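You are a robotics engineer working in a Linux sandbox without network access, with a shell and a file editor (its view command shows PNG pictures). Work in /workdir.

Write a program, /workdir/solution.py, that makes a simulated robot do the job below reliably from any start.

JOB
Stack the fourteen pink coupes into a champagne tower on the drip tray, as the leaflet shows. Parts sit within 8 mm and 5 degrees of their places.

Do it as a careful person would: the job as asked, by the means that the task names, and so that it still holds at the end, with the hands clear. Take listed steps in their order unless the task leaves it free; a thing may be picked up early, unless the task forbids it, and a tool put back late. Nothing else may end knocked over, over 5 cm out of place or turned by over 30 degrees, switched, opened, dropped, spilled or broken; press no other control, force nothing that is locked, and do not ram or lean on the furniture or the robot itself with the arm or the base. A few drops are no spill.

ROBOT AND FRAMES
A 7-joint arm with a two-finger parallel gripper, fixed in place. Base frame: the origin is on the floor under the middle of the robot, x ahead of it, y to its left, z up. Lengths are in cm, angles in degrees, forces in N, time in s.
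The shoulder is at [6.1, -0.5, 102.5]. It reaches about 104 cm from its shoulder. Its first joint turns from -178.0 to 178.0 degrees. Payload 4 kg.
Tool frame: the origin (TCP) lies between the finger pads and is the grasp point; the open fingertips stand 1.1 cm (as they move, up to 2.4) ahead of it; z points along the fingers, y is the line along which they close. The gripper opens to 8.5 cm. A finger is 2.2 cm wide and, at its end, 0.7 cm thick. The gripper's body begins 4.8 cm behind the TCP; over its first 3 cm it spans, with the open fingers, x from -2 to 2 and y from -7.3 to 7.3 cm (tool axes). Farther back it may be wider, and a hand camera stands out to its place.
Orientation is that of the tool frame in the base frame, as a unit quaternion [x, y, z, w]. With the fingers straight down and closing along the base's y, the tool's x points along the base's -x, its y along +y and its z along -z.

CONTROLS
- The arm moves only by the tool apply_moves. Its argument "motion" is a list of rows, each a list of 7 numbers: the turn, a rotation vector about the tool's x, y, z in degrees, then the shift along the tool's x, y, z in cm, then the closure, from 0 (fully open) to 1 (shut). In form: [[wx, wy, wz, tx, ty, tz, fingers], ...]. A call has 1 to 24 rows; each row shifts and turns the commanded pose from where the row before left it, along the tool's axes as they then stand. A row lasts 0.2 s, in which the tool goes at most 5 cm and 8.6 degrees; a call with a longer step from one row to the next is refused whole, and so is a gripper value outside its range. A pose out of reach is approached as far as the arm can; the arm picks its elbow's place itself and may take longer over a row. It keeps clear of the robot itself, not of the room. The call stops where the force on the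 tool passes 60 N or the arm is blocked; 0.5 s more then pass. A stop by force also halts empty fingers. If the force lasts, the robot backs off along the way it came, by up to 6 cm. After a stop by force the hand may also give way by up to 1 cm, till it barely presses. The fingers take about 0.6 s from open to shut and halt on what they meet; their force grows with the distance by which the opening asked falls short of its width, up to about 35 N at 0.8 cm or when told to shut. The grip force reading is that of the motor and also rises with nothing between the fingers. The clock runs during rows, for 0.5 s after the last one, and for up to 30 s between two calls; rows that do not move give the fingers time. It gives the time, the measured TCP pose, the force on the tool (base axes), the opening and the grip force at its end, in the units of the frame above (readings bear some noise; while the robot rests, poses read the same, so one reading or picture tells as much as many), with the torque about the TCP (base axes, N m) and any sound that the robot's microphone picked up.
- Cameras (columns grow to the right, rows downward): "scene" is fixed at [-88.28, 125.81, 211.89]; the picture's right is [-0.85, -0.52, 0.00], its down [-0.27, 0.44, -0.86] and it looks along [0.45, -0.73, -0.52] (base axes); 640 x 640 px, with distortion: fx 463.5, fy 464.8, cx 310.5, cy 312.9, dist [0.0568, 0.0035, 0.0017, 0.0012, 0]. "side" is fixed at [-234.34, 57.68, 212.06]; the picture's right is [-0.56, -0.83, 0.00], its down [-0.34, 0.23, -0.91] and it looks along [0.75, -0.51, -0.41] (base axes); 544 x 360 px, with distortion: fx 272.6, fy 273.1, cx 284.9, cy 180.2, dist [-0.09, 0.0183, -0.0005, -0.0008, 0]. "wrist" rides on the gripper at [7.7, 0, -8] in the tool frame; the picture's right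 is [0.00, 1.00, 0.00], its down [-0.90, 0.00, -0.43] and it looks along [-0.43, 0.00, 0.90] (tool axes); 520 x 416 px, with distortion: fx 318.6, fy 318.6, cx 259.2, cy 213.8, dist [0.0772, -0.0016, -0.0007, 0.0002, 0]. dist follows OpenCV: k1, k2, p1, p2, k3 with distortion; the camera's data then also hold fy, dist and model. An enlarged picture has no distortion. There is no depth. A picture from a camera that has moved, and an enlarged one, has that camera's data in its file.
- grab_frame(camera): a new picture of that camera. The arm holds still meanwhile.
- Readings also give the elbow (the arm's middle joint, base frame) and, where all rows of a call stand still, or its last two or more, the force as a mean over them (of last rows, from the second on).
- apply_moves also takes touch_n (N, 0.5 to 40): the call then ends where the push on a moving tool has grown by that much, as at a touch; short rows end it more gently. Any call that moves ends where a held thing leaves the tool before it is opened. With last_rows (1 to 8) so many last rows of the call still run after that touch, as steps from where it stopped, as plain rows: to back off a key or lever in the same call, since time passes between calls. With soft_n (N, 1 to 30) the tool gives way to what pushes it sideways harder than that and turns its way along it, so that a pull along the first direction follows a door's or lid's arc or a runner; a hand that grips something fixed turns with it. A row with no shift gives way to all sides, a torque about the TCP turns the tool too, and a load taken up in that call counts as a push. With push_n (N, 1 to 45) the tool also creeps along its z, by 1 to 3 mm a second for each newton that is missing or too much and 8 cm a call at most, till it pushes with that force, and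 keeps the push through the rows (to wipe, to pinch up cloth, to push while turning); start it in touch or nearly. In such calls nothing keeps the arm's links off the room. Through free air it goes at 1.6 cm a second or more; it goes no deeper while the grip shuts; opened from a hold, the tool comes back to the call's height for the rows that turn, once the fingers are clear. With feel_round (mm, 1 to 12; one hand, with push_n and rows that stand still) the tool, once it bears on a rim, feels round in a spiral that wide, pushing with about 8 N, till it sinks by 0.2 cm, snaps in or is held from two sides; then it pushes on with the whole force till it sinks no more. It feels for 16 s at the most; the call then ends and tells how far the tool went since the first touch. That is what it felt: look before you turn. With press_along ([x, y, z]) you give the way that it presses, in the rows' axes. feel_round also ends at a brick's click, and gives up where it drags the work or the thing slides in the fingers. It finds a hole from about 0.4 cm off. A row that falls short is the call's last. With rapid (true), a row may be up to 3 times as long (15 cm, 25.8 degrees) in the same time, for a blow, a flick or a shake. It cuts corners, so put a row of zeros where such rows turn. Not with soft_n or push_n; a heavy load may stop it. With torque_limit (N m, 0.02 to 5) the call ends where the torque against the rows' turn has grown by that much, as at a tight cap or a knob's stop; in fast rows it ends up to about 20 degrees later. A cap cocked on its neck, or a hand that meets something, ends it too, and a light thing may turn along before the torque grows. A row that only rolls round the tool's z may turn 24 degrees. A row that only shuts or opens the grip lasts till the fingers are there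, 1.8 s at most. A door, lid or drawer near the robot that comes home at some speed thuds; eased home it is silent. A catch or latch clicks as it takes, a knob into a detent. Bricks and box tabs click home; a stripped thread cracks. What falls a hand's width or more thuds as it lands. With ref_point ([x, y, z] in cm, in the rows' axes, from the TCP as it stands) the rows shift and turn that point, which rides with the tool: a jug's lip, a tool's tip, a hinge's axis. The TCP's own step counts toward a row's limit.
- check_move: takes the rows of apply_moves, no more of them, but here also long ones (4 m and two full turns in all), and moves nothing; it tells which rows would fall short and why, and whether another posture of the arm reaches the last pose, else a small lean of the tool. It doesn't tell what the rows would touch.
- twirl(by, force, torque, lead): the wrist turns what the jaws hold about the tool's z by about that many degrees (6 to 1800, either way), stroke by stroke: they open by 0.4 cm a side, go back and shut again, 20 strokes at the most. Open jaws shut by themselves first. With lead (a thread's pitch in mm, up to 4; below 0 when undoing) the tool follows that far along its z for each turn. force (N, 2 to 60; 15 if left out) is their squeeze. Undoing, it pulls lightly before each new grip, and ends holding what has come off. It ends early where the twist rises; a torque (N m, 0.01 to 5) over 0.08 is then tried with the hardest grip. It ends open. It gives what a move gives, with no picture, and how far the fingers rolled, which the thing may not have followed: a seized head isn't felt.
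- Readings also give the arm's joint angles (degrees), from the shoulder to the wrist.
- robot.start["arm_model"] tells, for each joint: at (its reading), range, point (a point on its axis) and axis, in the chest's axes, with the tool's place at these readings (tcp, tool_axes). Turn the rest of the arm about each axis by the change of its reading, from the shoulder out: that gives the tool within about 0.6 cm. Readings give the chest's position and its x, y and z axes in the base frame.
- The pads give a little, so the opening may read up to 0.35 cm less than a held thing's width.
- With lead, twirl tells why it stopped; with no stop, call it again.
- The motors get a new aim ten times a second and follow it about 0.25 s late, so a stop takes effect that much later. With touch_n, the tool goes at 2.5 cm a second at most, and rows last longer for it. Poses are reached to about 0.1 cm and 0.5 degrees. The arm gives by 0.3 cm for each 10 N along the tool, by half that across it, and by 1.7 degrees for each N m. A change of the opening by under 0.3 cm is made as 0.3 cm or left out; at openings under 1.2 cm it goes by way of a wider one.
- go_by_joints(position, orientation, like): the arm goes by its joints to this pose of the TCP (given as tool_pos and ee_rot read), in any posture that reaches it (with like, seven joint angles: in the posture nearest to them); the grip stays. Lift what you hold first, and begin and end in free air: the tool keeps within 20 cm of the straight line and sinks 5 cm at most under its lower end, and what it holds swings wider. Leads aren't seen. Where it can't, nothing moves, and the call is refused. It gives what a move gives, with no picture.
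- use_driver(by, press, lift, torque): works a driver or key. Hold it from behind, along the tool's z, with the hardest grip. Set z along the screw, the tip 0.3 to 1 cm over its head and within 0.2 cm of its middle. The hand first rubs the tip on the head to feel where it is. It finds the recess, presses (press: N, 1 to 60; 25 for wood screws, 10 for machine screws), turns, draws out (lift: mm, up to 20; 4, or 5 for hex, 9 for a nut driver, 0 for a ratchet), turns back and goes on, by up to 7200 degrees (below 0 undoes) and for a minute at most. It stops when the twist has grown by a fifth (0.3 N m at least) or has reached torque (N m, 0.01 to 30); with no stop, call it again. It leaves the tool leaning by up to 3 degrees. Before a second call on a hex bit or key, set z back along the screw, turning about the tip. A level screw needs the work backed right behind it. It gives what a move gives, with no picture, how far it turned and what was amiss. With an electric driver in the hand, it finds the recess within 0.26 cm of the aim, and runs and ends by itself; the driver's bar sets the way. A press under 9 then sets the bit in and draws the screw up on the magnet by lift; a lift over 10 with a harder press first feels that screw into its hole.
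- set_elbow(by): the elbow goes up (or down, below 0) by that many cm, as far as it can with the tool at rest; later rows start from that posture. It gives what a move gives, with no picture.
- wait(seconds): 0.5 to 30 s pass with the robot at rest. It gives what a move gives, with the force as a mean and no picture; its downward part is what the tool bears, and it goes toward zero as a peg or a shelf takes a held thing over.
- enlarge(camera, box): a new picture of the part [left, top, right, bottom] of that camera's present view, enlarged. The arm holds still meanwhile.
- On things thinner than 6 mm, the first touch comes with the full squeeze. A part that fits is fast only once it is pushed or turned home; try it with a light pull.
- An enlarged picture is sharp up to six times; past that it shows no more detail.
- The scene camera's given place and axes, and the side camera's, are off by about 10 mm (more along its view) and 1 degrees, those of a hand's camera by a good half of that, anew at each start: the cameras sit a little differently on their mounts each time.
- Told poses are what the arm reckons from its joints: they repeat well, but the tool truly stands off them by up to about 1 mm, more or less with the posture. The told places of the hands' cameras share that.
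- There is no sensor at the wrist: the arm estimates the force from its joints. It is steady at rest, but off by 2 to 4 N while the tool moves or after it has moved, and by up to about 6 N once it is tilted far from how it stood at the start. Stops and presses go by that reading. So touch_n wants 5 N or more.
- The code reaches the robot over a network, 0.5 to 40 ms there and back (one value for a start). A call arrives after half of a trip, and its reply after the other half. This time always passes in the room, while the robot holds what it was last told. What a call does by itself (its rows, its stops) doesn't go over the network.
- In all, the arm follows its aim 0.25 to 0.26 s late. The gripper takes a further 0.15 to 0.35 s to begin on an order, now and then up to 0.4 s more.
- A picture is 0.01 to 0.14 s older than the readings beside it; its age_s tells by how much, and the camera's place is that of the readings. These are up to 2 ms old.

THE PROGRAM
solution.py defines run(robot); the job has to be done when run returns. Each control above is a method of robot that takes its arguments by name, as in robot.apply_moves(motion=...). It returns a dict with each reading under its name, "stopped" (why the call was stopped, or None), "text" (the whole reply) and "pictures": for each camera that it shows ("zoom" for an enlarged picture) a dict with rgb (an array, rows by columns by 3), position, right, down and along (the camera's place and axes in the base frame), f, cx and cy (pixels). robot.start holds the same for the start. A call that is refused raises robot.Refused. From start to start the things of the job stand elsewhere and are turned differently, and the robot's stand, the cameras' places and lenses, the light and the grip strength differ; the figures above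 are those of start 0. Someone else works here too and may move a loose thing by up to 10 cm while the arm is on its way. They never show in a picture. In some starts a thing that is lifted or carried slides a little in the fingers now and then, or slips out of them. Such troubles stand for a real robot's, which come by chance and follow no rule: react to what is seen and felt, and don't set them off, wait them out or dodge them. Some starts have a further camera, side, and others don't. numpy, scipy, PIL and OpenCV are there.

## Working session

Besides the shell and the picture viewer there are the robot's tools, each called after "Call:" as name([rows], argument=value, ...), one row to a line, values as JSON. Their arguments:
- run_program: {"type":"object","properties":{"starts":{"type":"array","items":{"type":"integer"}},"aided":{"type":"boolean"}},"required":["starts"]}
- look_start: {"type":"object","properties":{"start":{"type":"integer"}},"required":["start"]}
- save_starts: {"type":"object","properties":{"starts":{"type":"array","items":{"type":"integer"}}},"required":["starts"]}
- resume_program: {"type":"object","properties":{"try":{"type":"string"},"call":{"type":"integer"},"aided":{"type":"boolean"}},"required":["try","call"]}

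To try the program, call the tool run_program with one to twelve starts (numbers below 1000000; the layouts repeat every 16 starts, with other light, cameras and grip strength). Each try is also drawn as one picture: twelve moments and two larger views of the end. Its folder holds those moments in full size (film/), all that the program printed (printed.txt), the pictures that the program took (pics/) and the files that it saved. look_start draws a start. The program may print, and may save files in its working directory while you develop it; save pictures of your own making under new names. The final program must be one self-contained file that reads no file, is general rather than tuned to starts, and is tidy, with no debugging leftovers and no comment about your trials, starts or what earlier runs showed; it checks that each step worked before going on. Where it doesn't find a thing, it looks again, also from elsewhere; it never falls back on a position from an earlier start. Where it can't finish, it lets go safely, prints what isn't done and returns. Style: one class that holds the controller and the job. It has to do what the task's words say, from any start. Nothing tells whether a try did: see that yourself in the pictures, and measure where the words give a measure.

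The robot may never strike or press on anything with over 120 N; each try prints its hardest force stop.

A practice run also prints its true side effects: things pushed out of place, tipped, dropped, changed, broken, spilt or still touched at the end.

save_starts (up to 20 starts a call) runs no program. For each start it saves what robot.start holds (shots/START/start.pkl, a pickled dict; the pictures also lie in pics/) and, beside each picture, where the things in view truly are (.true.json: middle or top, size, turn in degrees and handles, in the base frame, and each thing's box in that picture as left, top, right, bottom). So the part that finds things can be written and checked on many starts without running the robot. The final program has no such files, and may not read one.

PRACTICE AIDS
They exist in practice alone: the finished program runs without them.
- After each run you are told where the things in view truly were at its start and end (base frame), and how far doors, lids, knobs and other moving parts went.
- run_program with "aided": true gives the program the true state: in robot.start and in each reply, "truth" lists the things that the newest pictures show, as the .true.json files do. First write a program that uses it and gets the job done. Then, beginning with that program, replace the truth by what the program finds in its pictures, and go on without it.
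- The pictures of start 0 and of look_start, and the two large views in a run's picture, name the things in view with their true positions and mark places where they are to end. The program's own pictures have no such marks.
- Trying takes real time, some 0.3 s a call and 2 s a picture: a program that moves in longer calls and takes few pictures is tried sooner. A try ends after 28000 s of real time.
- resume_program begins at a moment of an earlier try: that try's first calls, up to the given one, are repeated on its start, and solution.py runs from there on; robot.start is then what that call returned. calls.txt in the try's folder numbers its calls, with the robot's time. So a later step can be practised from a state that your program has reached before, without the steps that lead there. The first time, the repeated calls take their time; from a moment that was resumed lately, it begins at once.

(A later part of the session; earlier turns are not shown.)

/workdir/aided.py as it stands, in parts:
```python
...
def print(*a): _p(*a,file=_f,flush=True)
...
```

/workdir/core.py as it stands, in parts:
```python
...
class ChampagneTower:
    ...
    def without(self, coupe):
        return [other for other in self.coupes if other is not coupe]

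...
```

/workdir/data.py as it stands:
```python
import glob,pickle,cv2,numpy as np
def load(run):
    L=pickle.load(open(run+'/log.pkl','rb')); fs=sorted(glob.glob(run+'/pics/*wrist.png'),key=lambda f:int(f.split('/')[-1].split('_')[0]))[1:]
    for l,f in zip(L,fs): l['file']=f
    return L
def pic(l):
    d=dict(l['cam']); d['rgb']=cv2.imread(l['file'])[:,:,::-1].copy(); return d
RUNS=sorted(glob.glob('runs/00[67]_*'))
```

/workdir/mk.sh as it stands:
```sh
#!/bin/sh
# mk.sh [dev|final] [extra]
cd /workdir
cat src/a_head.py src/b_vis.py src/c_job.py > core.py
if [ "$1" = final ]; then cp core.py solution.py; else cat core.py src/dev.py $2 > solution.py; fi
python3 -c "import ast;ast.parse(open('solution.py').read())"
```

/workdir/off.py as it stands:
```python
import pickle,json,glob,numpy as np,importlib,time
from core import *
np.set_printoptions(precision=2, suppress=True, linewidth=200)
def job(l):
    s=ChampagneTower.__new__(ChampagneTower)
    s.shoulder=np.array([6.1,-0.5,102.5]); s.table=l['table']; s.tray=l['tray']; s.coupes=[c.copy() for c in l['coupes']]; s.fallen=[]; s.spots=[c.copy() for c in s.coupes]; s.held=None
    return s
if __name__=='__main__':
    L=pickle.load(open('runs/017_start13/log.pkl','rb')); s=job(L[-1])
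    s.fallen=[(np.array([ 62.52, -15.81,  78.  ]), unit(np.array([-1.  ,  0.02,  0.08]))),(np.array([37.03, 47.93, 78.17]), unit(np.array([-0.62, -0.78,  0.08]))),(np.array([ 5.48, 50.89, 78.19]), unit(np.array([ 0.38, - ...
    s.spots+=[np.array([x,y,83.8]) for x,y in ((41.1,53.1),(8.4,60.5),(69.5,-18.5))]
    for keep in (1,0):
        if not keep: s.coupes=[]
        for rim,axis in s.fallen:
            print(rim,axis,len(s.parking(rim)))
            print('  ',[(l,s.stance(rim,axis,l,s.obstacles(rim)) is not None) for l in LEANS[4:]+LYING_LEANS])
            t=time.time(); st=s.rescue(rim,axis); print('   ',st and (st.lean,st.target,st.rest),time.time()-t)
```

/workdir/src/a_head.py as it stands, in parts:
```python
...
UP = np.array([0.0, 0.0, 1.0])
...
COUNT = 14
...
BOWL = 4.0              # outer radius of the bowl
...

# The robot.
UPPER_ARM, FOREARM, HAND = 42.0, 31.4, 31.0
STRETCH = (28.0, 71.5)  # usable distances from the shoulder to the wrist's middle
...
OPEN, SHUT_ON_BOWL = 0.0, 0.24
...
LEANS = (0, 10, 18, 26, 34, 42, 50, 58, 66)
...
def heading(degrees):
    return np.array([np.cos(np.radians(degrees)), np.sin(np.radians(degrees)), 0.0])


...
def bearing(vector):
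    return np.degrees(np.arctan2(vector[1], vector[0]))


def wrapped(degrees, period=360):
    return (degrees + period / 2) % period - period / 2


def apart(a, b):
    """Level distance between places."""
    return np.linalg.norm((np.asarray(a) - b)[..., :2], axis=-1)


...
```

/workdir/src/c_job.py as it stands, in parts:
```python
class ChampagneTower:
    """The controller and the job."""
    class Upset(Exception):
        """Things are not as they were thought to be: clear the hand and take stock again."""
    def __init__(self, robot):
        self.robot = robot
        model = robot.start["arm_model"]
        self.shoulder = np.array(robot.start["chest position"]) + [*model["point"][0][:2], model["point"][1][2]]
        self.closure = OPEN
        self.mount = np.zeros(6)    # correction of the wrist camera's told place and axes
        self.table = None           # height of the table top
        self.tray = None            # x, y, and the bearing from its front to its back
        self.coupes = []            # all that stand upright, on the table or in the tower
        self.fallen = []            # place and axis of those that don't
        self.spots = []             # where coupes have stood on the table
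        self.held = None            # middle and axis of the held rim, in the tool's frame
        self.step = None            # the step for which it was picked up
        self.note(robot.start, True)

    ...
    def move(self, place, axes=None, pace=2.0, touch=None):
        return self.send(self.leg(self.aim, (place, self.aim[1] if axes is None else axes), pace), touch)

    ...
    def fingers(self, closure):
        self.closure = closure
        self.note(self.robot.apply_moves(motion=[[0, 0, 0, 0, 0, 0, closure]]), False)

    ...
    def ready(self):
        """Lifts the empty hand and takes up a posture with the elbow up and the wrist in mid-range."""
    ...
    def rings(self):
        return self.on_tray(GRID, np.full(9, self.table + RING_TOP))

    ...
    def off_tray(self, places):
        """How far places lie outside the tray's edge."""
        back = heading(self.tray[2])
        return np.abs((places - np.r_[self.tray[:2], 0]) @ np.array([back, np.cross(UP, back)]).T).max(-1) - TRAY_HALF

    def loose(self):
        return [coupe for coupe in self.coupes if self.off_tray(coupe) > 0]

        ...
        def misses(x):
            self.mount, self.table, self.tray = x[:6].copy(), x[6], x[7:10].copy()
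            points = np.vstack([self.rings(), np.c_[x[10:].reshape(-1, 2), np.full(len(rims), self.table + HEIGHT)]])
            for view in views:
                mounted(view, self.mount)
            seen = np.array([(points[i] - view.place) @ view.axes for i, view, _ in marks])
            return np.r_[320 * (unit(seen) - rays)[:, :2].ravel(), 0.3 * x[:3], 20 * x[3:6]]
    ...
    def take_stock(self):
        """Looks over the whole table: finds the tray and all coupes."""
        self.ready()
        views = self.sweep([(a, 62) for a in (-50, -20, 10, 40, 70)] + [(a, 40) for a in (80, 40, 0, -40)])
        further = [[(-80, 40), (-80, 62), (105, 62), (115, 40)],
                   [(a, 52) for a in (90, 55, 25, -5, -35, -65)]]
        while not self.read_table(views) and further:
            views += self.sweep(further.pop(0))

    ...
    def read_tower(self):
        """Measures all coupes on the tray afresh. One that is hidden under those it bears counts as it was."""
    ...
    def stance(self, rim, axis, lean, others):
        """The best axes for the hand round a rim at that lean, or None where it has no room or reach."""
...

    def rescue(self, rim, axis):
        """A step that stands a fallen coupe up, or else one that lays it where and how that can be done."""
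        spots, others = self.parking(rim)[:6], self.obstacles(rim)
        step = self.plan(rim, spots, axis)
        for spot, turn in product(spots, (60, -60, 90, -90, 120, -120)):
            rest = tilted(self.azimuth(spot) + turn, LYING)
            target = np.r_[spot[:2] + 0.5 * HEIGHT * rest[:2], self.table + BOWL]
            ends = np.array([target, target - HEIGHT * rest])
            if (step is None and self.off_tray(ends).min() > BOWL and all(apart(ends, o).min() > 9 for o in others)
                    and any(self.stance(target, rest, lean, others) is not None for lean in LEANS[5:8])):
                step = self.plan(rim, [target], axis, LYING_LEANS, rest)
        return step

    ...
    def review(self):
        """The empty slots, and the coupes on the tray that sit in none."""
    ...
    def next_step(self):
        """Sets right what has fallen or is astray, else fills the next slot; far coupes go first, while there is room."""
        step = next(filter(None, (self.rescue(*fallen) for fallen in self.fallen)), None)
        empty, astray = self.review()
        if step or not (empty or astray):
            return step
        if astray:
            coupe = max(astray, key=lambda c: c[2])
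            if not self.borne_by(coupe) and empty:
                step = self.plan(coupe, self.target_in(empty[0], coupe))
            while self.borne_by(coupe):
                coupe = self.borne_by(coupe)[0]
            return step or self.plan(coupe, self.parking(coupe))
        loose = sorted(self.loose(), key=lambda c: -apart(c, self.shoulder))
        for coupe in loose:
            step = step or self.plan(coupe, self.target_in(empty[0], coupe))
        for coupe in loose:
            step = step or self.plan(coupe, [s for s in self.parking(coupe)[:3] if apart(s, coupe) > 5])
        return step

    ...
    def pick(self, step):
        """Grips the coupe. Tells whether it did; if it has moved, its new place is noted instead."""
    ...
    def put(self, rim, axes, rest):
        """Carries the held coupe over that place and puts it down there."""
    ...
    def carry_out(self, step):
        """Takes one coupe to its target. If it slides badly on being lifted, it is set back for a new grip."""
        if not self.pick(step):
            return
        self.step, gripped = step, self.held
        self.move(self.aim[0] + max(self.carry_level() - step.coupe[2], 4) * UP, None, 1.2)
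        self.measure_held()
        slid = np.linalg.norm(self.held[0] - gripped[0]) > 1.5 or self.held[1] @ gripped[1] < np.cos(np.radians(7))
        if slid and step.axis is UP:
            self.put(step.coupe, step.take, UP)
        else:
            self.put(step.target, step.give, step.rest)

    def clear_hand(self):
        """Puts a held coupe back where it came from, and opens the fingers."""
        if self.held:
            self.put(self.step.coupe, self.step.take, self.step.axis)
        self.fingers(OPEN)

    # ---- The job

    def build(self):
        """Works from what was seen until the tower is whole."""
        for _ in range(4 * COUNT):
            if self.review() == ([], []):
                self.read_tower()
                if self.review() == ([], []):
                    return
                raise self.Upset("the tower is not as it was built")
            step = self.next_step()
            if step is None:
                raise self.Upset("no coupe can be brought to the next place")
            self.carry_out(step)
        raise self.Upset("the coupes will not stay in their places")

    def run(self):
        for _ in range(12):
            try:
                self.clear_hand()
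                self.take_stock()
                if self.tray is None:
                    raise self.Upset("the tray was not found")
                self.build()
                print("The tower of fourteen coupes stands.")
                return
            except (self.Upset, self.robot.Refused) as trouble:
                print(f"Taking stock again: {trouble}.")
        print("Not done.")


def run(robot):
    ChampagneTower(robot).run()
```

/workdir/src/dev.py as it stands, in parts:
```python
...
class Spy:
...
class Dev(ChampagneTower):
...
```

```bash
cd /workdir && cut -c1-230 runs/018_start13/dbg.txt
```

```text
=== step [37.03 47.93 78.17] -> [37.01 55.77 78.1 ] slot 0 lean -85 axis [-0.62 -0.78  0.08] [-0.83  0.55  0.08] roll 0.02 turns [-6, -94]
      #125 apply t 279.6 [37.17, 48.44, 90.78] q [61 42  7 70 -4 68 -3] F [-1.5, -0.7, -0.8] w 8.52 0.2  
      #126 apply t 280.4 [37.14, 48.46, 90.78] q [61 42  7 70 -4 68 -3] F [-1.6, -0.6, -0.7] w 8.52 0.1  
      #128 apply t 281.5 [37.09, 48.36, 82.83] q [61 48  7 76 -5 57 -2] F [-1.1, -1.6, 1.0] w 8.52 0.0  
      #130 apply t 282.5 [37.04, 48.33, 82.05] q [61 48  7 76 -5 56 -2] F [0.4, -2.5, -0.5] w 8.52 0.0  
      #131 apply t 285.5 [37.08, 48.34, 77.85] q [61 51  6 78 -6 50 -2] F [-1.4, -0.9, -0.2] w 8.52 0.0  
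      #132 apply t 286.6 [37.08, 48.36, 77.89] q [61 51  6 78 -6 50 -2] F [-1.4, -0.8, 0.6] w 7.92 31.1  
      #133 apply t 291.1 [37.05, 48.35, 97.87] q [61 39  6 63 -4 78 -3] F [0.0, -2.5, -0.5] w 7.92 30.8  
   HELD SLID [-0.17  0.15  0.34] tilt [-33.94 -45.73] rim [36.75 47.73 97.8 ] share 0.46/0.66 foot 0.64
      #135 apply t 295.5 [37.6, 55.55, 98.27] q [ 70  51  25  41 -17  90 -88] F [0.2, -1.4, -0.4] w 7.92 30.7  
      #136 apply t 300.5 [37.62, 55.5, 80.12] q [ 72  59  24  59 -20  65 -85] F [-2.0, -1.1, -0.7] w 7.92 30.3  
      #137 apply t 303.6 [37.66, 55.55, 77.9] q [ 71  60  24  60 -21  63 -85] F [-0.2, -1.7, 1.5] w 7.92 31.0 stopped in row 13: the force on the tool changed by as much  
      #138 apply t 304.8 [37.66, 55.55, 77.91] q [ 71  60  24  60 -21  63 -85] F [-0.3, -1.7, 1.2] w 8.52 0.2  
      #139 apply t 307.3 [37.66, 55.49, 85.93] q [ 71  55  25  56 -19  72 -86] F [-0.4, 0.7, 0.8] w 8.52 0.0  
      #140 apply t 309.9 [41.76, 51.97, 103.92] q [ 62  50  25  32 -19 100 -89] F [-0.8, -1.4, 0.3] w 8.52 0.1  
      #142 apply t 314.5 [31.43, 42.4, 103.65] q [ 67   4   9 121  -5  14   5] F [2.5, -1.8, 0.3] w 8.52 0.0  
      #144 apply t 319.1 [34.64, 56.14, 103.88] q [ 59  50 -15  31  12  99  92] F [-1.7, -1.0, 0.4] w 8.52 0.0  
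LYING [38.68 54.68 77.94] [(array([37.08, 54.99, 78.17]), array([-0.83,  0.55,  0.09]))] [(array([41.16, 52.31, 77.75]), np.float64(85.11207470494531))] [([40.8, 52.5, 77.6], 85)]
=== step [ 5.48 50.89 78.19] -> [ 4.26 63.1  78.1 ] slot 6 lean -85 axis [ 0.38 -0.92  0.09] [-0.84  0.53  0.08] roll -0.03 turns [22, -124]
      #146 apply t 325.9 [5.63, 51.34, 90.89] q [85 36 -7 83  3 62 20] F [-0.1, -2.1, 0.1] w 8.52 0.0  
      #148 apply t 327.1 [5.38, 51.28, 82.91] q [85 42 -7 89  4 51 20] F [-0.8, -0.8, 0.0] w 8.52 0.0  
      #150 apply t 328.1 [5.38, 51.25, 82.15] q [85 42 -7 89  4 50 20] F [0.4, 0.5, -1.4] w 8.52 0.0  
      #151 apply t 331.0 [5.27, 51.18, 77.98] q [86 46 -5 91  3 44 20] F [-0.4, -2.7, -1.8] w 8.52 0.2  
      #152 apply t 332.1 [5.28, 51.18, 77.9] q [86 46 -5 91  3 44 20] F [-0.4, -3.1, 0.0] w 7.85 31.3  
      #153 apply t 336.6 [5.25, 51.21, 98.0] q [85 32 -8 76  2 73 20] F [-0.3, -1.7, -2.1] w 7.85 30.8  
   HELD SLID [-0.2   0.11  0.31] tilt [ 21.76 -52.73] rim [ 5.56 50.73 98.  ] share 0.44/0.67 foot 0.43
      #155 apply t 342.4 [4.75, 62.88, 98.2] q [ 101   49   26   46  -18   88 -114] F [0.1, -0.9, -0.5] w 7.85 30.7  
      #156 apply t 343.1 [4.73, 62.91, 98.17] q [ 101   49   27   46  -18   88 -115] F [-0.8, 0.0, -0.8] w 7.85 30.9  
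      #157 apply t 348.1 [4.77, 62.84, 80.08] q [ 102   57   25   63  -22   63 -111] F [-1.7, -1.9, 0.2] w 7.85 30.3  
      #158 apply t 351.3 [4.86, 62.91, 77.94] q [ 102   59   24   64  -22   61 -111] F [-0.4, 0.0, 0.8] w 7.85 30.4 stopped in row 13: the force on the tool changed by as much  
      #159 apply t 352.4 [4.86, 62.91, 77.94] q [ 102   59   24   64  -22   61 -111] F [-0.4, 0.2, 0.7] w 8.52 0.1  
      #160 apply t 354.9 [4.74, 62.78, 85.96] q [ 102   53   25   60  -20   70 -112] F [-0.9, -2.4, -1.2] w 8.52 0.1  
      #161 apply t 357.5 [10.05, 61.37, 103.94] q [ 93  46  21  38 -15  97 -90] F [0.6, -1.3, -1.1] w 8.52 0.1  
      #163 apply t 362.9 [5.91, 47.8, 103.64] q [ 69   2 -21 122   3  13  -2] F [0.5, -3.1, -0.3] w 8.52 0.1  
      #165 apply t 367.4 [1.75, 61.37, 103.87] q [ 83  50 -38  37  29  99  85] F [0.1, -1.2, -0.8] w 8.52 0.0  
LYING [ 5.95 62.04 77.94] [(array([ 5.64, 63.82, 78.09]), array([-0.82,  0.57,  0.08]))] [(array([ 9.67, 61.05, 77.68]), np.float64(85.23232799770445))] [([9.4, 61.3, 77.6], 85)]
=== step [37.08 54.99 78.17] -> [41.1 53.1 83.8] slot 0 lean 42 axis [-0.83  0.55  0.09] [0. 0. 1.] roll 0.01 turns [86, 0]
      #167 apply t 374.8 [38.03, 54.1, 90.39] q [ 74  62 -10  45  48  93  59] F [1.7, -1.7, 1.0] w 8.52 0.2  
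      #169 apply t 375.9 [37.93, 54.31, 82.4] q [ 74  68 -10  48  48  87  54] F [0.2, -2.4, 0.3] w 8.52 0.1  
      #171 apply t 376.9 [38.01, 54.4, 81.77] q [ 74  69 -10  47  48  87  54] F [1.1, -0.9, -1.5] w 8.52 0.1  
      #172 apply t 379.9 [37.97, 54.42, 77.56] q [75 72 -9 47 48 84 52] F [0.3, -1.0, 0.9] w 8.52 0.0  
      #173 apply t 381.0 [37.95, 54.42, 77.56] q [75 72 -9 48 49 84 52] F [0.2, -2.1, 0.5] w 7.68 30.6  
      #174 apply t 385.5 [38.05, 54.48, 97.5] q [ 75  60  -9  38  47 100  67] F [0.8, -4.0, -1.0] w 7.68 30.4  
   HELD [ 0.14  0.1  -0.  ] tilt [-47.77  31.19] rim [36.99 55.3  98.12] share 0.44/0.57 foot 0.97
      #176 apply t 390.5 [41.43, 53.61, 96.87] q [ 51  28  -7 101  14  10 -13] F [1.5, -3.2, -1.1] w 7.68 30.8  
   HELD [0.46 0.22 0.07] tilt [0.17 0.2 ] rim [41.51 53.32 98.42] share 0.51/0.59 foot 0.22
      #178 apply t 391.5 [41.12, 53.37, 96.79] q [ 52  27  -6 102  14   9 -13] F [1.0, -3.4, -1.1] w 7.68 30.8  
      #179 apply t 396.9 [40.99, 53.46, 85.76] q [ 58  39   3 109  13  -9 -14] F [-0.4, -1.1, -0.1] w 7.68 30.4  
      #180 apply t 398.8 [41.06, 53.41, 83.21] q [ 59  42   4 109  12 -13 -14] F [-0.4, -1.3, -3.1] w 7.68 31.0  
      #181 apply t 400.9 [41.04, 53.45, 82.39] q [ 59  43   4 110  12 -14 -13] F [0.5, -3.1, -1.6] w 7.68 31.2 stopped in row 8: the force on the tool changed by as much a 
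   HELD [0.5  0.2  0.06] tilt [-0.02 -0.2 ] rim [41.11 53.19 83.97] share 0.52/0.59 foot 0.25
      #183 apply t 402.1 [41.03, 53.45, 82.41] q [ 59  43   4 109  12 -13 -13] F [1.2, -3.0, -1.5] w 8.52 0.1  
      #184 apply t 404.1 [41.05, 53.43, 86.89] q [ 58  37   2 108  13  -7 -13] F [-0.1, -2.5, -0.8] w 8.52 0.2  
      #185 apply t 405.8 [41.07, 53.44, 94.92] q [ 54  29  -4 104  13   6 -12] F [1.5, -3.7, -2.5] w 8.52 0.0  
   PLACED 0 [-7.94 13.57 -0.6 ]
=== step [ 5.64 63.82 78.09] -> [ 8.4 60.5 83.8] slot 6 lean 58 axis [-0.82  0.57  0.08] [0. 0. 1.] roll 0.34 turns [53, 0]
      #187 apply t 410.8 [3.55, 59.84, 89.9] q [102  55 -14  57  42  86  18] F [1.1, -1.7, 0.5] w 8.52 0.1  
      #189 apply t 412.0 [5.14, 62.2, 82.62] q [101  63 -13  54  43  81  18] F [1.0, -0.9, 1.1] w 8.52 0.0  
      #191 apply t 413.0 [5.35, 62.5, 81.83] q [101  64 -13  53  43  81  18] F [1.5, -2.0, 0.6] w 8.52 0.0  
      #192 apply t 415.9 [6.21, 63.64, 77.94] q [100  68 -12  51  44  78  18] F [0.3, -3.5, -1.0] w 8.52 0.0  
      #193 apply t 417.0 [6.17, 63.66, 77.99] q [100  68 -12  51  44  79  18] F [-0.2, -3.3, -0.4] w 7.97 31.1  
      #194 apply t 421.6 [6.22, 63.77, 97.94] q [101  57 -13  36  42  99  32] F [1.4, -1.6, -0.8] w 7.97 30.7  
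   HELD [-0.03  0.15  0.21] tilt [-46.98  32.44] rim [ 5.83 64.19 98.09] share 0.66/0.66 foot 0.59
      #196 apply t 426.0 [8.35, 60.54, 97.63] q [ 94  25   9 123   9 -26 -10] F [2.4, -3.4, -3.0] w 7.97 31.3  
   HELD SLID [0.32 0.2  0.19] tilt [0.25 0.07] rim [ 8.55 60.65 98.51] share 0.66/0.66 foot 0.67
      #198 apply t 427.4 [8.28, 60.38, 97.62] q [ 94  25   9 124   9 -26 -10] F [2.0, -3.3, -3.0] w 7.97 30.3  
      #199 apply t 432.7 [8.27, 60.31, 86.22] q [ 94  42   8 127   5 -48  -8] F [0.5, -1.2, -1.3] w 7.97 31.0  
      #200 apply t 434.6 [8.22, 60.38, 83.71] q [ 94  47   8 127   3 -51  -7] F [1.2, -0.1, -2.7] w 7.97 30.7  
      #201 apply t 437.0 [8.19, 60.36, 82.98] q [ 94  48   8 127   3 -53  -7] F [0.4, -0.5, 0.0] w 7.97 30.9 stopped in row 9: the force on the tool changed by as much a 
   HELD [0.3  0.23 0.17] tilt [0.02 0.34] rim [ 8.42 60.44 83.85] share 0.66/0.66 foot 0.61
      #203 apply t 438.2 [8.19, 60.35, 82.97] q [ 94  48   8 127   3 -53  -7] F [0.4, -1.4, -0.7] w 8.52 0.0  
      #204 apply t 440.1 [8.23, 60.32, 87.51] q [ 94  40   8 127   4 -46  -7] F [0.1, -1.9, -2.4] w 8.52 0.1  
      #205 apply t 441.9 [8.28, 60.34, 95.52] q [ 93  28   7 125   4 -31  -6] F [1.4, -4.2, -1.4] w 8.52 0.2  
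   PLACED 6 [-28.    31.99  -0.6 ]
NO RESCUE
```

View /workdir/runs/018_start13/film.png

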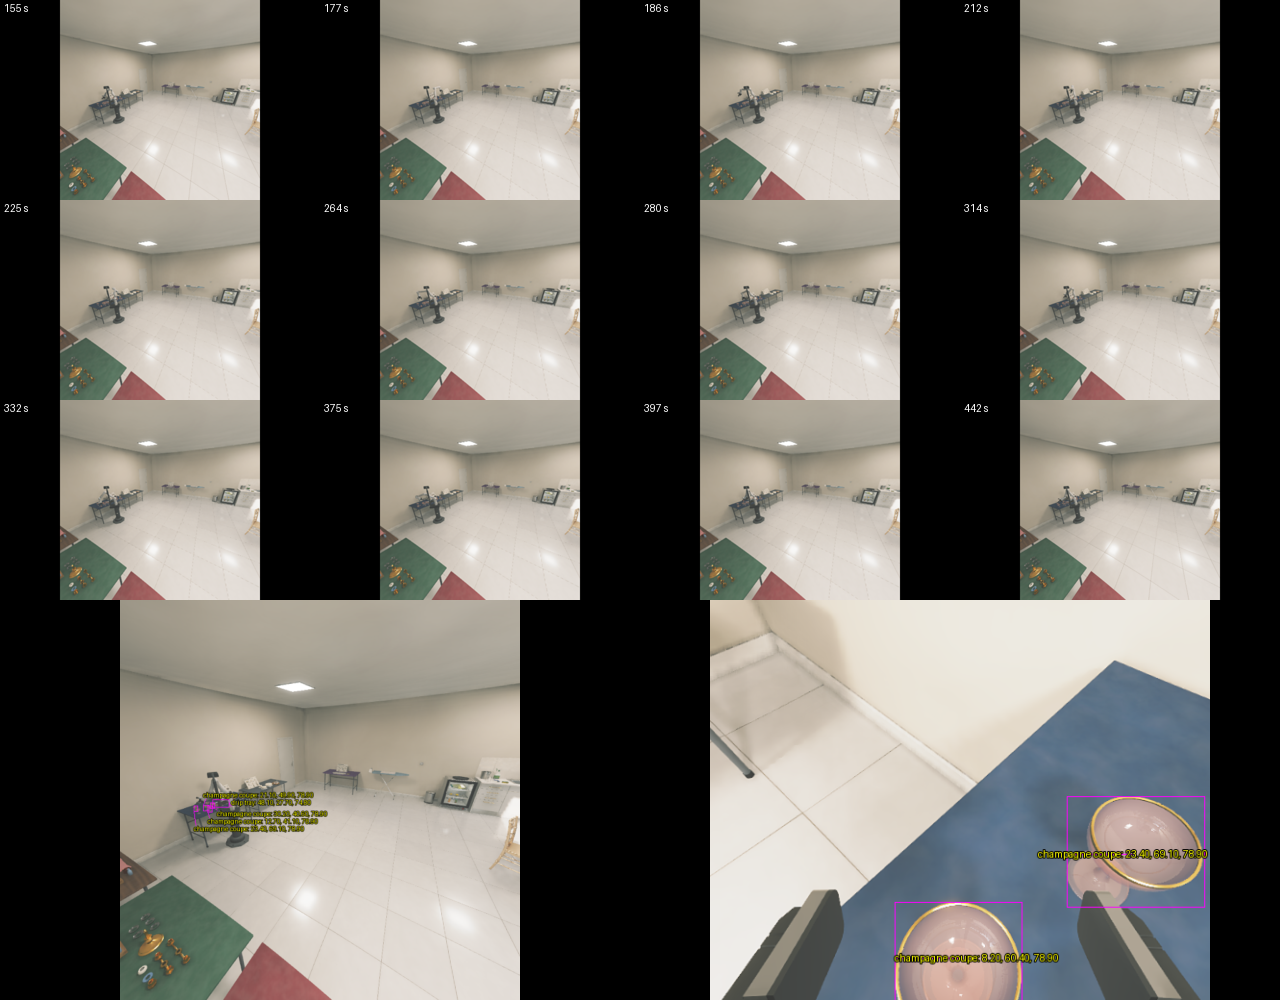

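```bash
cd /workdir && head -40 t5.py t6.py t7.py; python3 - <<'E'
import json,glob
print(open(sorted(glob.glob('shots/0/pics/*wrist.true.json'))[0]).read()[:600])
E
```

```text
==> t5.py <==
import sys,cv2,numpy as np
from data import *; from core import *; from sheet import sheet
np.set_printoptions(precision=2, suppress=True, linewidth=200)
mounts=pickle.load(open('mounts.pkl','rb'))
def foot_scores(view, centres, axes, radius, cap=6):
    pink=cv2.GaussianBlur(view.rgb[...,0]-view.rgb[...,1],(0,0),1.0)
    out=spokes(axes,64)
    a=project(view,centres[:,None]+(radius-0.11)*out); b=project(view,centres[:,None]+(radius+0.11)*out)
    return np.mean(np.tanh((sample(pink,a)-sample(pink,b))/cap)*inside(view,b),1)
if __name__=='__main__':
  print(type(mounts), list(mounts)[:2])
  l=load(RUNS[0])[30]; print(l.keys(), l['tag'], l['truth'][:2])
  for r in RUNS[:5]:
    S={}
    for l in load(r):
        if l['tag'] not in ('low','grasped'): continue
        t=min([t for t in l['truth'] if 'coupe' in t['name']],key=lambda t:np.linalg.norm(np.array(t['centre'])+[0,0,4.9]-l['p']))
        if t['tilt']>0: continue
        c=np.array(t['centre'])+[0,0,4.9]; v=make_view(pic(l),mounts[r])
        f=fit_circle(v,c,UP,RIM_LINE,[.5,.5,0,0,0,.1]); c=f.centre
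        g=np.array([[a,b,0] for a in np.arange(-.5,.51,.04) for b in np.arange(-.5,.51,.04)])
        best=max(((s.max(),rad,g[s.argmax()]) for rad in np.arange(2.7,3.3,.04) for s in [foot_scores(v,c-9.6*UP+g,np.tile(UP,(len(g),1)),rad)]),key=lambda x:x[0])
        y=l['R'][:,1]; x=np.cross(y,-UP)
        S.setdefault(l['tag'],[]).append([best[0],best[1],best[2]@x,best[2]@y])
    for k in S: print(r,k,np.median(S[k],0),np.std(S[k],0),np.min(S[k],0)[0])

==> t6.py <==
from t5 import *
import time
def fit_coupe(view, centre, axis):
    sides=spokes(axis,4)[:2]; sc=[]
    for span,n in ((0.16,21),(0.03,13),(0.012,9)):
        rim=fit_circle(view,centre,axis,RIM_LINE,(0.4,0.4,0.5,0,0,0))
        centre=rim.centre
        t=np.linspace(-span,span,n)
        axes=unit(axis+np.stack(np.meshgrid(t,t),-1).reshape(-1,2)@sides)
        s=foot_scores(view,centre-9.7*axes,axes,3.22)
        far=np.linalg.norm(axes-axes[s.argmax()],axis=1)>0.05
        sc+=[s.max()]+([s[far].max()] if span>.1 else [])
        axis=axes[s.argmax()]
    return rim,axis,sc
if __name__=='__main__':
  for r in RUNS:
    print(r); L=load(r)
    for tag in ('grasped','lifted','hover','near'):
        E=[]
        for l in L:
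            if l['tag']!=tag: continue
            t=min([t for t in l['truth'] if 'coupe' in t['name']],key=lambda t:np.linalg.norm(np.array(t['centre'])+[0,0,4.9]-l['p']))
            if t['tilt']>10: continue
            c=np.array(t['centre'])+[0,0,4.9]; v=make_view(pic(l),mounts[r])
            t0=time.time(); f,a,sc=fit_coupe(v,c+[.1,-.1,0],UP)
            y=l['R'][:,1]; x=np.cross(y,-UP); B=np.array([x,y,UP])
            E.append([*(B@(f.centre-4.9*a-t['centre'])),np.degrees(np.arccos(a[2]))-t['tilt'],*np.degrees(B@a)[:2],sc[0],sc[1],sc[-1]])
        E=np.array(E)
        print('  %8s'%tag,np.median(E,0)[:6],'max',np.abs(E-np.median(E,0)).max(0)[:4],'score',np.sort(E[:,-1])[[0,1,2,7]],'2nd',E[:,7].max().round(2), 'margin',(E[:,6]-E[:,7]).min().round(2))
  print(time.time()-t0)

==> t7.py <==
from t5 import *
D=[]
for r in RUNS:
    L=load(r); last=None
    for l in L:
        if l['tag'] not in ('hover','near'): continue
        t=min([t for t in l['truth'] if 'coupe' in t['name']],key=lambda t:np.linalg.norm(np.array(t['centre'])+[0,0,4.9]-l['p']))
        if t['tilt']>0: continue
        c=np.array(t['centre'])+[0,0,4.9]; v=make_view(pic(l),mounts[r])
        c=fit_circle(v,c,UP,RIM_LINE,(0.4,0.4,0.5,0,0,0)).centre
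        D.append((v,c))
t=np.linspace(-.12,.12,25); axes=unit(UP+np.c_[np.stack(np.meshgrid(t,t),-1).reshape(-1,2),np.zeros(625)])
tilt=np.degrees(np.arccos(axes[:,2])); out=spokes(axes,64)
def run(k,cap,d1,d2,sig,log=False):
    R=[]
    for v,c in D:
        rgb=np.log(v.rgb+10)*150 if log else v.rgb
        pink=cv2.GaussianBlur((rgb@np.array([1,-1-k,k],np.float32)),(0,0),sig)
        f=lambda d: sample(pink,project(v,(c-9.7*axes)[:,None]+(3.22+d)*out))
        s=f(-d1)-f(d1)
        if d2: s=np.minimum(s,f(-d2)-f(d2))
        s=np.tanh(s/cap).mean(1)
        R.append([s[tilt<1.3].max(),s[tilt>2.2].max()])
    R=np.array(R); m=R[:,0]-R[:,1]
    print(k,cap,d1,d2,sig,log,'wrong',(m<0).sum(),'of',len(R),'margin pct',np.percentile(m,[0,2,10,50]),'true pct',np.percentile(R[:,0],[0,2,10,50]),'wrongs',np.sort(R[m<0,1])[-4:])
for a in [(0,6,.11,0,1),(.35,6,.11,0,1),(.6,6,.11,0,1),(1,6,.11,0,1),(.35,3,.11,0,1),(.35,3,.07,0,.7),(.35,6,.11,.35,1),(.35,3,.08,.3,.8),(.6,3,.08,0,.8),(.35,3,.08,0,.8,True)]: run(*a)
{"time_s": 0.0, "things": [{"name": "drip tray", "centre": [45.6, 24.4, 74.8], "size": [29.0, 29.0, 1.6], "yaw": -45.0, "tilt": 0, "foot_top_z": [74.0, 75.6], "box": [369, -10, 538, 264]}, {"name": "champagne coupe", "centre": [21.7, 30.8, 78.9], "size": [8.0, 8.0, 9.8], "yaw": 143.0, "tilt": 0, "foot_top_z": [74.0, 83.8]}, {"name": "champagne coupe", "centre": [28.2, 42.2, 78.9], "size": [8.0, 8.0, 9.8], "yaw": 129.0, "tilt": 0, "foot_top_z": [74.0, 83.8]}, {"name": "champagne coupe", "centre": [40.0, 47.7, 78.9], "size": [8.0, 8.0, 9.8], "yaw": 143.0, "tilt": 0, "foot_top_z": [74.0, 83.8]}, 
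```

```bash
cd /workdir && python3 - <<'E'
p='src/c_job.py'; s=open(p).read()
def rep(a,b):
    global s
    assert s.count(a)==1,(s.count(a),a)
    s=s.replace(a,b)
rep('''        self.held = None            # middle''','''        self.misses = []            # where coupes were sought and not gripped
        self.held = None            # middle''')
rep('''[(a, 52) for a in (90, 55, 25, -5, -35, -65)]]''','''[(a, 52) for a in (140, 90, 55, 25, -5, -35, -65, -110)]]''')
rep('''    def rescue(self''','''    def on_table(self, places):
        """Whether places lie within the part of the table that things were seen to stand on."""
        outline = cv2.convexHull(np.float32(np.array(self.spots + list(self.rings()))[:, :2]))
        return all(cv2.pointPolygonTest(outline, tuple(place[:2].tolist()), True) > -2 for place in places)

    def rescue(self''')
rep('''            if (step is None and self.off_tray(ends).min() > BOWL and all(apart(ends, o).min() > 9 for o in others)
                    and any(self.stance(target, rest, lean, others) is not None for lean in LEANS[5:8])):
''','''            free = self.on_table(ends) and self.off_tray(ends).min() > BOWL and all(apart(ends, o).min() > 9 for o in others)
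            if step is None and free and any(self.stance(target, rest, lean, others) is not None for lean in LEANS[5:8]):
''')
rep('''        loose = sorted(self.loose(), key=lambda c: -apart(c, self.shoulder))
''','''        loose = sorted(self.loose(), key=lambda c: (sum(apart(m, c) < 2 for m in self.misses), -apart(c, self.shoulder)))
''')
rep('''        if not self.pick(step):
            return
''','''        self.misses.append(step.coupe.copy())
        if not self.pick(step):
            return
        self.misses.pop()
''')
a=s.index('    def clear_hand')
s=s[:a]+'''    def clear_hand(self):
        """Puts a held coupe back where it came from, and opens the fingers."""
        if self.held:
            self.put(self.step.coupe, self.step.take, self.step.axis)
        self.fingers(OPEN)

    def withdraw(self):
        """Lowers what is still held until it touches, lets go and lifts the hand clear."""
        with suppress(self.Upset, self.robot.Refused):
            if self.held:
                self.move(np.r_[self.place[:2], self.table + BOWL - 1], None, 0.5, touch=6)
        with suppress(self.Upset, self.robot.Refused):
            self.held = None
            self.fingers(OPEN)
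            self.ready()

    # ---- The job

    def build(self):
        """Works from what was seen until the tower is whole."""
        if self.tray is None:
            raise self.Upset("the tray was not found")
        for _ in range(4 * COUNT):
            if self.review() == ([], []):
                self.read_tower()
                if self.review() == ([], []):
                    return
                raise self.Upset("the tower is not as it was built")
            step = self.next_step()
            if step is None:
                raise self.Upset("no coupe can be brought to the next place")
            self.carry_out(step)
        raise self.Upset("the coupes will not stay in their places")

    def run(self):
        """Builds the tower. After an upset it goes on from what it then sees, for as long as that gets it further."""
        setbacks, fewest = 0, COUNT
        while setbacks < PATIENCE:
            try:
                self.clear_hand()
                self.take_stock()
                self.build()
                print("The tower of fourteen coupes stands.")
                return
            except (self.Upset, self.robot.Refused) as trouble:
                print(f"Setback: {trouble}.")
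            missing = COUNT if self.tray is None else len(self.review()[0])
            setbacks, fewest = (1, missing) if missing < fewest else (setbacks + 1, fewest)
        self.withdraw()
        print(f"Not done: {missing} of the tower's places are not seen to be filled; {len(self.fallen)} coupes lie fallen.")


def run(robot):
    ChampagneTower(robot).run()
'''
open(p,'w').write(s)
p='src/a_head.py'; s=open(p).read()
rep('''
# The robot.''','''PATIENCE = 8            # setbacks in a row after which the job is given up

# The robot.''')
open(p,'w').write(s)
E
sed -i 's/s.held=None$/s.held=None; s.misses=[]/' off.py; ./mk.sh dev
cat > t9.py <<'E'
from off import *
A=[]
for k in range(16):
    T={}
    for f in glob.glob(f'shots/{k}/pics/*.true.json'):
        for t in json.load(open(f))['things']: T[tuple(t['centre'])]=t
    tray=[t for t in T.values() if 'tray' in t['name']][0]; C=np.array([t['centre'] for t in T.values() if 'coupe' in t['name']])
    sh=np.array([6.1,-.5,0]); az=bearing(np.array(tray['centre'])-sh); f=az+wrapped(tray['yaw']-az,90); f0=round(f/45)*45
    B=np.array([heading(f0),np.cross(UP,heading(f0))]).T
    c=(C-sh)@B; d=np.linalg.norm(c[:,None]-c,axis=2)+99*np.eye(len(c))
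    tb=np.array([heading(f),np.cross(UP,heading(f))]).T
    print(k,len(C),'f %.0f'%f,'tray',(np.array(tray['centre'])-sh)@B,'x',c[:,0].min().round(),c[:,0].max().round(),'y',c[:,1].min().round(),c[:,1].max().round(),'r',np.linalg.norm(c,axis=1).max().round(),'gap',d.min().round(1),'offtray',(np.abs((C-tray['centre'])@tb).max(1)-14.5).min().round(1))
E
python3 t9.py
```

```text
0 14 f 45 tray [ 45.54 -10.32] x 33.0 70.0 y -56.0 45.0 r 74.0 gap 10.5 offtray 5.9
1 14 f 45 tray [50.49  4.67] x 38.0 76.0 y -43.0 53.0 r 79.0 gap 10.8 offtray 6.4
2 14 f 0 tray [ 37.5 -14.9] x 21.0 60.0 y -60.0 34.0 r 75.0 gap 10.7 offtray 5.8
3 14 f 45 tray [ 42.21 -11.95] x 31.0 75.0 y -62.0 36.0 r 79.0 gap 12.0 offtray 5.9
4 14 f 45 tray [45.54 -0.28] x 32.0 66.0 y -49.0 49.0 r 75.0 gap 9.8 offtray 6.0
5 14 f 45 tray [50.56 -5.3 ] x 39.0 71.0 y -54.0 42.0 r 78.0 gap 10.7 offtray 6.6
6 14 f 42 tray [47.45  3.89] x 33.0 75.0 y -46.0 50.0 r 86.0 gap 10.0 offtray 5.7
7 14 f 4 tray [41.1 -9.9] x 25.0 59.0 y -64.0 37.0 r 73.0 gap 11.6 offtray 5.8
8 14 f -2 tray [38.8 11.7] x 25.0 72.0 y -39.0 62.0 r 76.0 gap 10.9 offtray 6.6
9 14 f 42 tray [46.39 -1.27] x 33.0 69.0 y -46.0 49.0 r 78.0 gap 10.2 offtray 8.2
10 14 f 44 tray [44.41 -9.62] x 32.0 77.0 y -64.0 39.0 r 79.0 gap 12.6 offtray 6.5
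11 14 f 47 tray [ 44.41 -11.6 ] x 33.0 65.0 y -60.0 44.0 r 81.0 gap 11.4 offtray 6.4
12 14 f -0 tray [41.9  0.1] x 30.0 63.0 y -51.0 52.0 r 76.0 gap 10.5 offtray 6.1
13 13 f 42 tray [49.64 -9.76] x 31.0 63.0 y -58.0 42.0 r 73.0 gap 11.5 offtray 6.5
14 14 f 45 tray [47.16 -9.26] x 39.0 70.0 y -62.0 37.0 r 83.0 gap 10.7 offtray 5.8
15 14 f -3 tray [45.9 -5.1] x 30.0 60.0 y -55.0 44.0 r 74.0 gap 11.0 offtray 7.8
```

```bash
cd /workdir && nproc && cat > t10.py <<'E'
from off import *
import collections,multiprocessing as mp
def one(seed):
    rng=np.random.default_rng(seed); f0=rng.choice([0,45]); B=np.array([heading(f0),np.cross(UP,heading(f0))])
    t=np.array([rng.uniform(35,56),rng.uniform(-16,16)]); sh=np.array([6.1,-.5,0])
    s=job(dict(table=74.,tray=np.r_[(sh+t@B)[:2],f0+rng.uniform(-5,5)],coupes=[]))
    while len(s.coupes)<14:
        p=sh+(t+[rng.uniform(-17,33),rng.uniform(-55,55)])@B+83.8*UP
        if apart(p,sh)<88 and s.off_tray(p)>5.6 and all(apart(p,c)>9.6 for c in s.coupes): s.coupes.append(p)
    s.spots=[c.copy() for c in s.coupes]; leans=[]
    for _ in range(40):
        if s.review()==([],[]): return seed,'ok',leans,t
        st=s.next_step()
        if st is None: return seed,'stuck %d left r %s'%(len(s.loose()),[round(apart(c,sh)) for c in s.loose()]),leans,t
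        leans.append(st.lean if s.off_tray(st.target)<0 else -st.lean-1); s.coupes=s.without(st.coupe)+[st.target.copy()]
    return seed,'loop',leans,t
if __name__=='__main__':
    R=mp.Pool().map(one,range(300))
    print(collections.Counter(r[1][:5] for r in R), collections.Counter(l for r in R for l in r[2]))
    for r in R:
        if r[1]!='ok': print(r)
E
OMP_NUM_THREADS=1 OPENBLAS_NUM_THREADS=1 timeout 550 python3 t10.py
```

```text
2
Counter({'ok': 300}) Counter({0: 1989, 10: 632, 26: 564, 18: 435, 34: 396, 42: 182, -27: 2, -35: 1, 50: 1, 58: 1, -19: 1})
```

```bash
cd /workdir && cat > b4.py <<'E'
def run(robot):
    spy = Spy(robot)
    spy.start = dict(robot.start, arm_model=dict(point=[[6.1, -0.5, 0], [0, 0, 0.04]]))
    spy.start.setdefault("chest position", [-0.01, 0.0, 102.46])
    s = spy.job = Dev(spy)
    try: s.run()
    finally: pickle.dump(spy.log, open('log.pkl', 'wb'))
E
./mk.sh dev b4.py
```

```text
(no output)
```

Call:
resume_program(try="016_start8", call=70)

```text
start 8: the program ran to its end; ended at 1372 s after 657 calls; force stops 0; side effects: none; picture: runs/019_start8/film.png
truly, at the start (base frame, cm): drip tray middle [44.9, 11.2, 74.8], turned -92.0 degrees; champagne coupe middle [33.0, 32.7, 78.9], turned 92.0 degrees; champagne coupe middle [44.7, 36.5, 78.9], turned -169.0 degrees; champagne coupe middle [78.4, 24.1, 78.9], turned -6.0 degrees; champagne coupe middle [33.6, 46.5, 78.9], turned 92.0 degrees; champagne coupe middle [44.3, 58.4, 78.9], turned -93.0 degrees; champagne coupe middle [58.1, 43.3, 78.9], turned 117.0 degrees; champagne coupe middle [30.9, 61.9, 78.9], turned 24.0 degrees; champagne coupe middle [33.0, -12.6, 78.9], turned 77.0 degrees; champagne coupe middle [50.4, -11.7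, 78.9], turned 7.0 degrees; champagne coupe middle [64.7, -13.6, 78.9], turned -36.0 degrees; champagne coupe middle [32.9, -23.5, 78.9], turned 91.0 degrees; champagne coupe middle [44.5, -25.8, 78.9], turned 10.0 degrees; champagne coupe middle [52.1, -36.4, 78.9], turned 2.0 degrees; champagne coupe middle [34.3, -39.5, 78.9], turned -159.0 degrees; leaflet middle [83.4, -21.6, 87.3], turned -91.0 degrees
truly, at the end (base frame, cm): drip tray middle [44.9, 11.2, 74.8], turned -92.0 degrees; champagne coupe middle [40.8, 15.5, 89.2], turned 56.0 degrees; champagne coupe middle [36.3, 2.9, 79.4], turned -171.0 degrees; champagne coupe middle [53.5, 19.3, 79.4], turned -3.0 degrees; champagne coupe middle [36.5, 11.4, 79.4], turned 75.0 degrees; champagne coupe middle [45.1, 19.7, 79.4], turned 46.0 degrees; champagne coupe middle [53.0, 2.5, 79.4], turned 135.0 degrees; champagne coupe middle [44.9, 11.2, 79.4], turned -3.0 degrees; champagne coupe middle [45.0, 11.1, 99.0], turned -147.0 degrees; champagne coupe middle [49.0, 6.9, 89.2], turned 77.0 degrees; champagne coupe middle [44.6, 2.8, 79.4], turned 17.0 degrees; champagne coupe middle [40.6, 7.1, 89.2], turned 177.0 degrees; champagne coupe middle [49.1, 15.4, 89.2], turned 66.0 degrees; champagne coupe middle [36.7, 19.9, 79.4], turned 62.0 degrees; champagne coupe middle [53.3, 10.9, 79.4], turned -37.0 degrees
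Setback: a coupe does not stand where it was set.
Setback: a coupe slipped out of the fingers.
Setback: a coupe slipped out of the fingers.
Setback: no coupe can be brought to the next place.
The tower of fourteen coupes stands.
```

Call:
resume_program(try="018_start13", call=206)

```text
start 13: the program ran to its end; ended at 1281 s after 453 calls; force stops 0; side effects: none; picture: runs/020_start13/film.png
truly, at the start (base frame, cm): drip tray middle [48.1, 27.7, 74.8], turned -48.0 degrees; champagne coupe middle [21.4, 31.9, 78.9], turned 130.0 degrees; champagne coupe middle [30.2, 40.6, 78.9], turned 140.0 degrees; champagne coupe middle [41.1, 53.1, 78.9], turned 131.0 degrees; champagne coupe middle [12.7, 41.1, 78.9], turned -18.0 degrees; champagne coupe middle [21.1, 49.9, 78.9], turned 151.0 degrees; champagne coupe middle [23.4, 69.1, 78.9], turned -81.0 degrees; champagne coupe middle [8.4, 60.5, 78.9], turned -165.0 degrees; champagne coupe middle [52.9, 1.0, 78.9], turned -42.0 degrees; champagne coupe middle [64.4, 7.0, 78.9], turned -132.0 degrees; champagne coupe middle [73.5, 20.9, 78.9], turned 115.0 degrees; champagne coupe middle [58.6, -9.0, 78.9], turned 127.0 degrees; champagne coupe middle [69.5, -18.5, 78.9], turned 34.0 degrees; champagne coupe middle [79.1, -8.4, 78.9], turned -44.0 degrees
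truly, at the end (base frame, cm): drip tray middle [48.1, 27.7, 74.8], turned -48.0 degrees; champagne coupe middle [48.3, 27.9, 99.0], turned 99.0 degrees; champagne coupe middle [54.2, 27.3, 89.2], turned 55.0 degrees; champagne coupe middle [53.8, 21.5, 79.4], turned -118.0 degrees; champagne coupe middle [47.9, 21.9, 89.2], turned -101.0 degrees; champagne coupe middle [48.6, 33.8, 89.2], turned 115.0 degrees; champagne coupe middle [60.1, 27.1, 79.4], turned -151.0 degrees; champagne coupe middle [42.7, 34.1, 79.4], turned 78.0 degrees; champagne coupe middle [42.3, 28.3, 89.2], turned -6.0 degrees; champagne coupe middle [36.3, 28.5, 79.4], turned -95.0 degrees; champagne coupe middle [48.2, 27.6, 79.4], turned -173.0 degrees; champagne coupe middle [41.9, 22.3, 79.4], turned 144.0 degrees; champagne coupe middle [47.6, 15.9, 79.4], turned -128.0 degrees; champagne coupe middle [48.8, 39.5, 79.4], turned -119.0 degrees; champagne coupe middle [54.4, 33.4, 79.4], turned -63.0 degrees
Setback: a coupe does not stand where it was set.
The tower of fourteen coupes stands.
```

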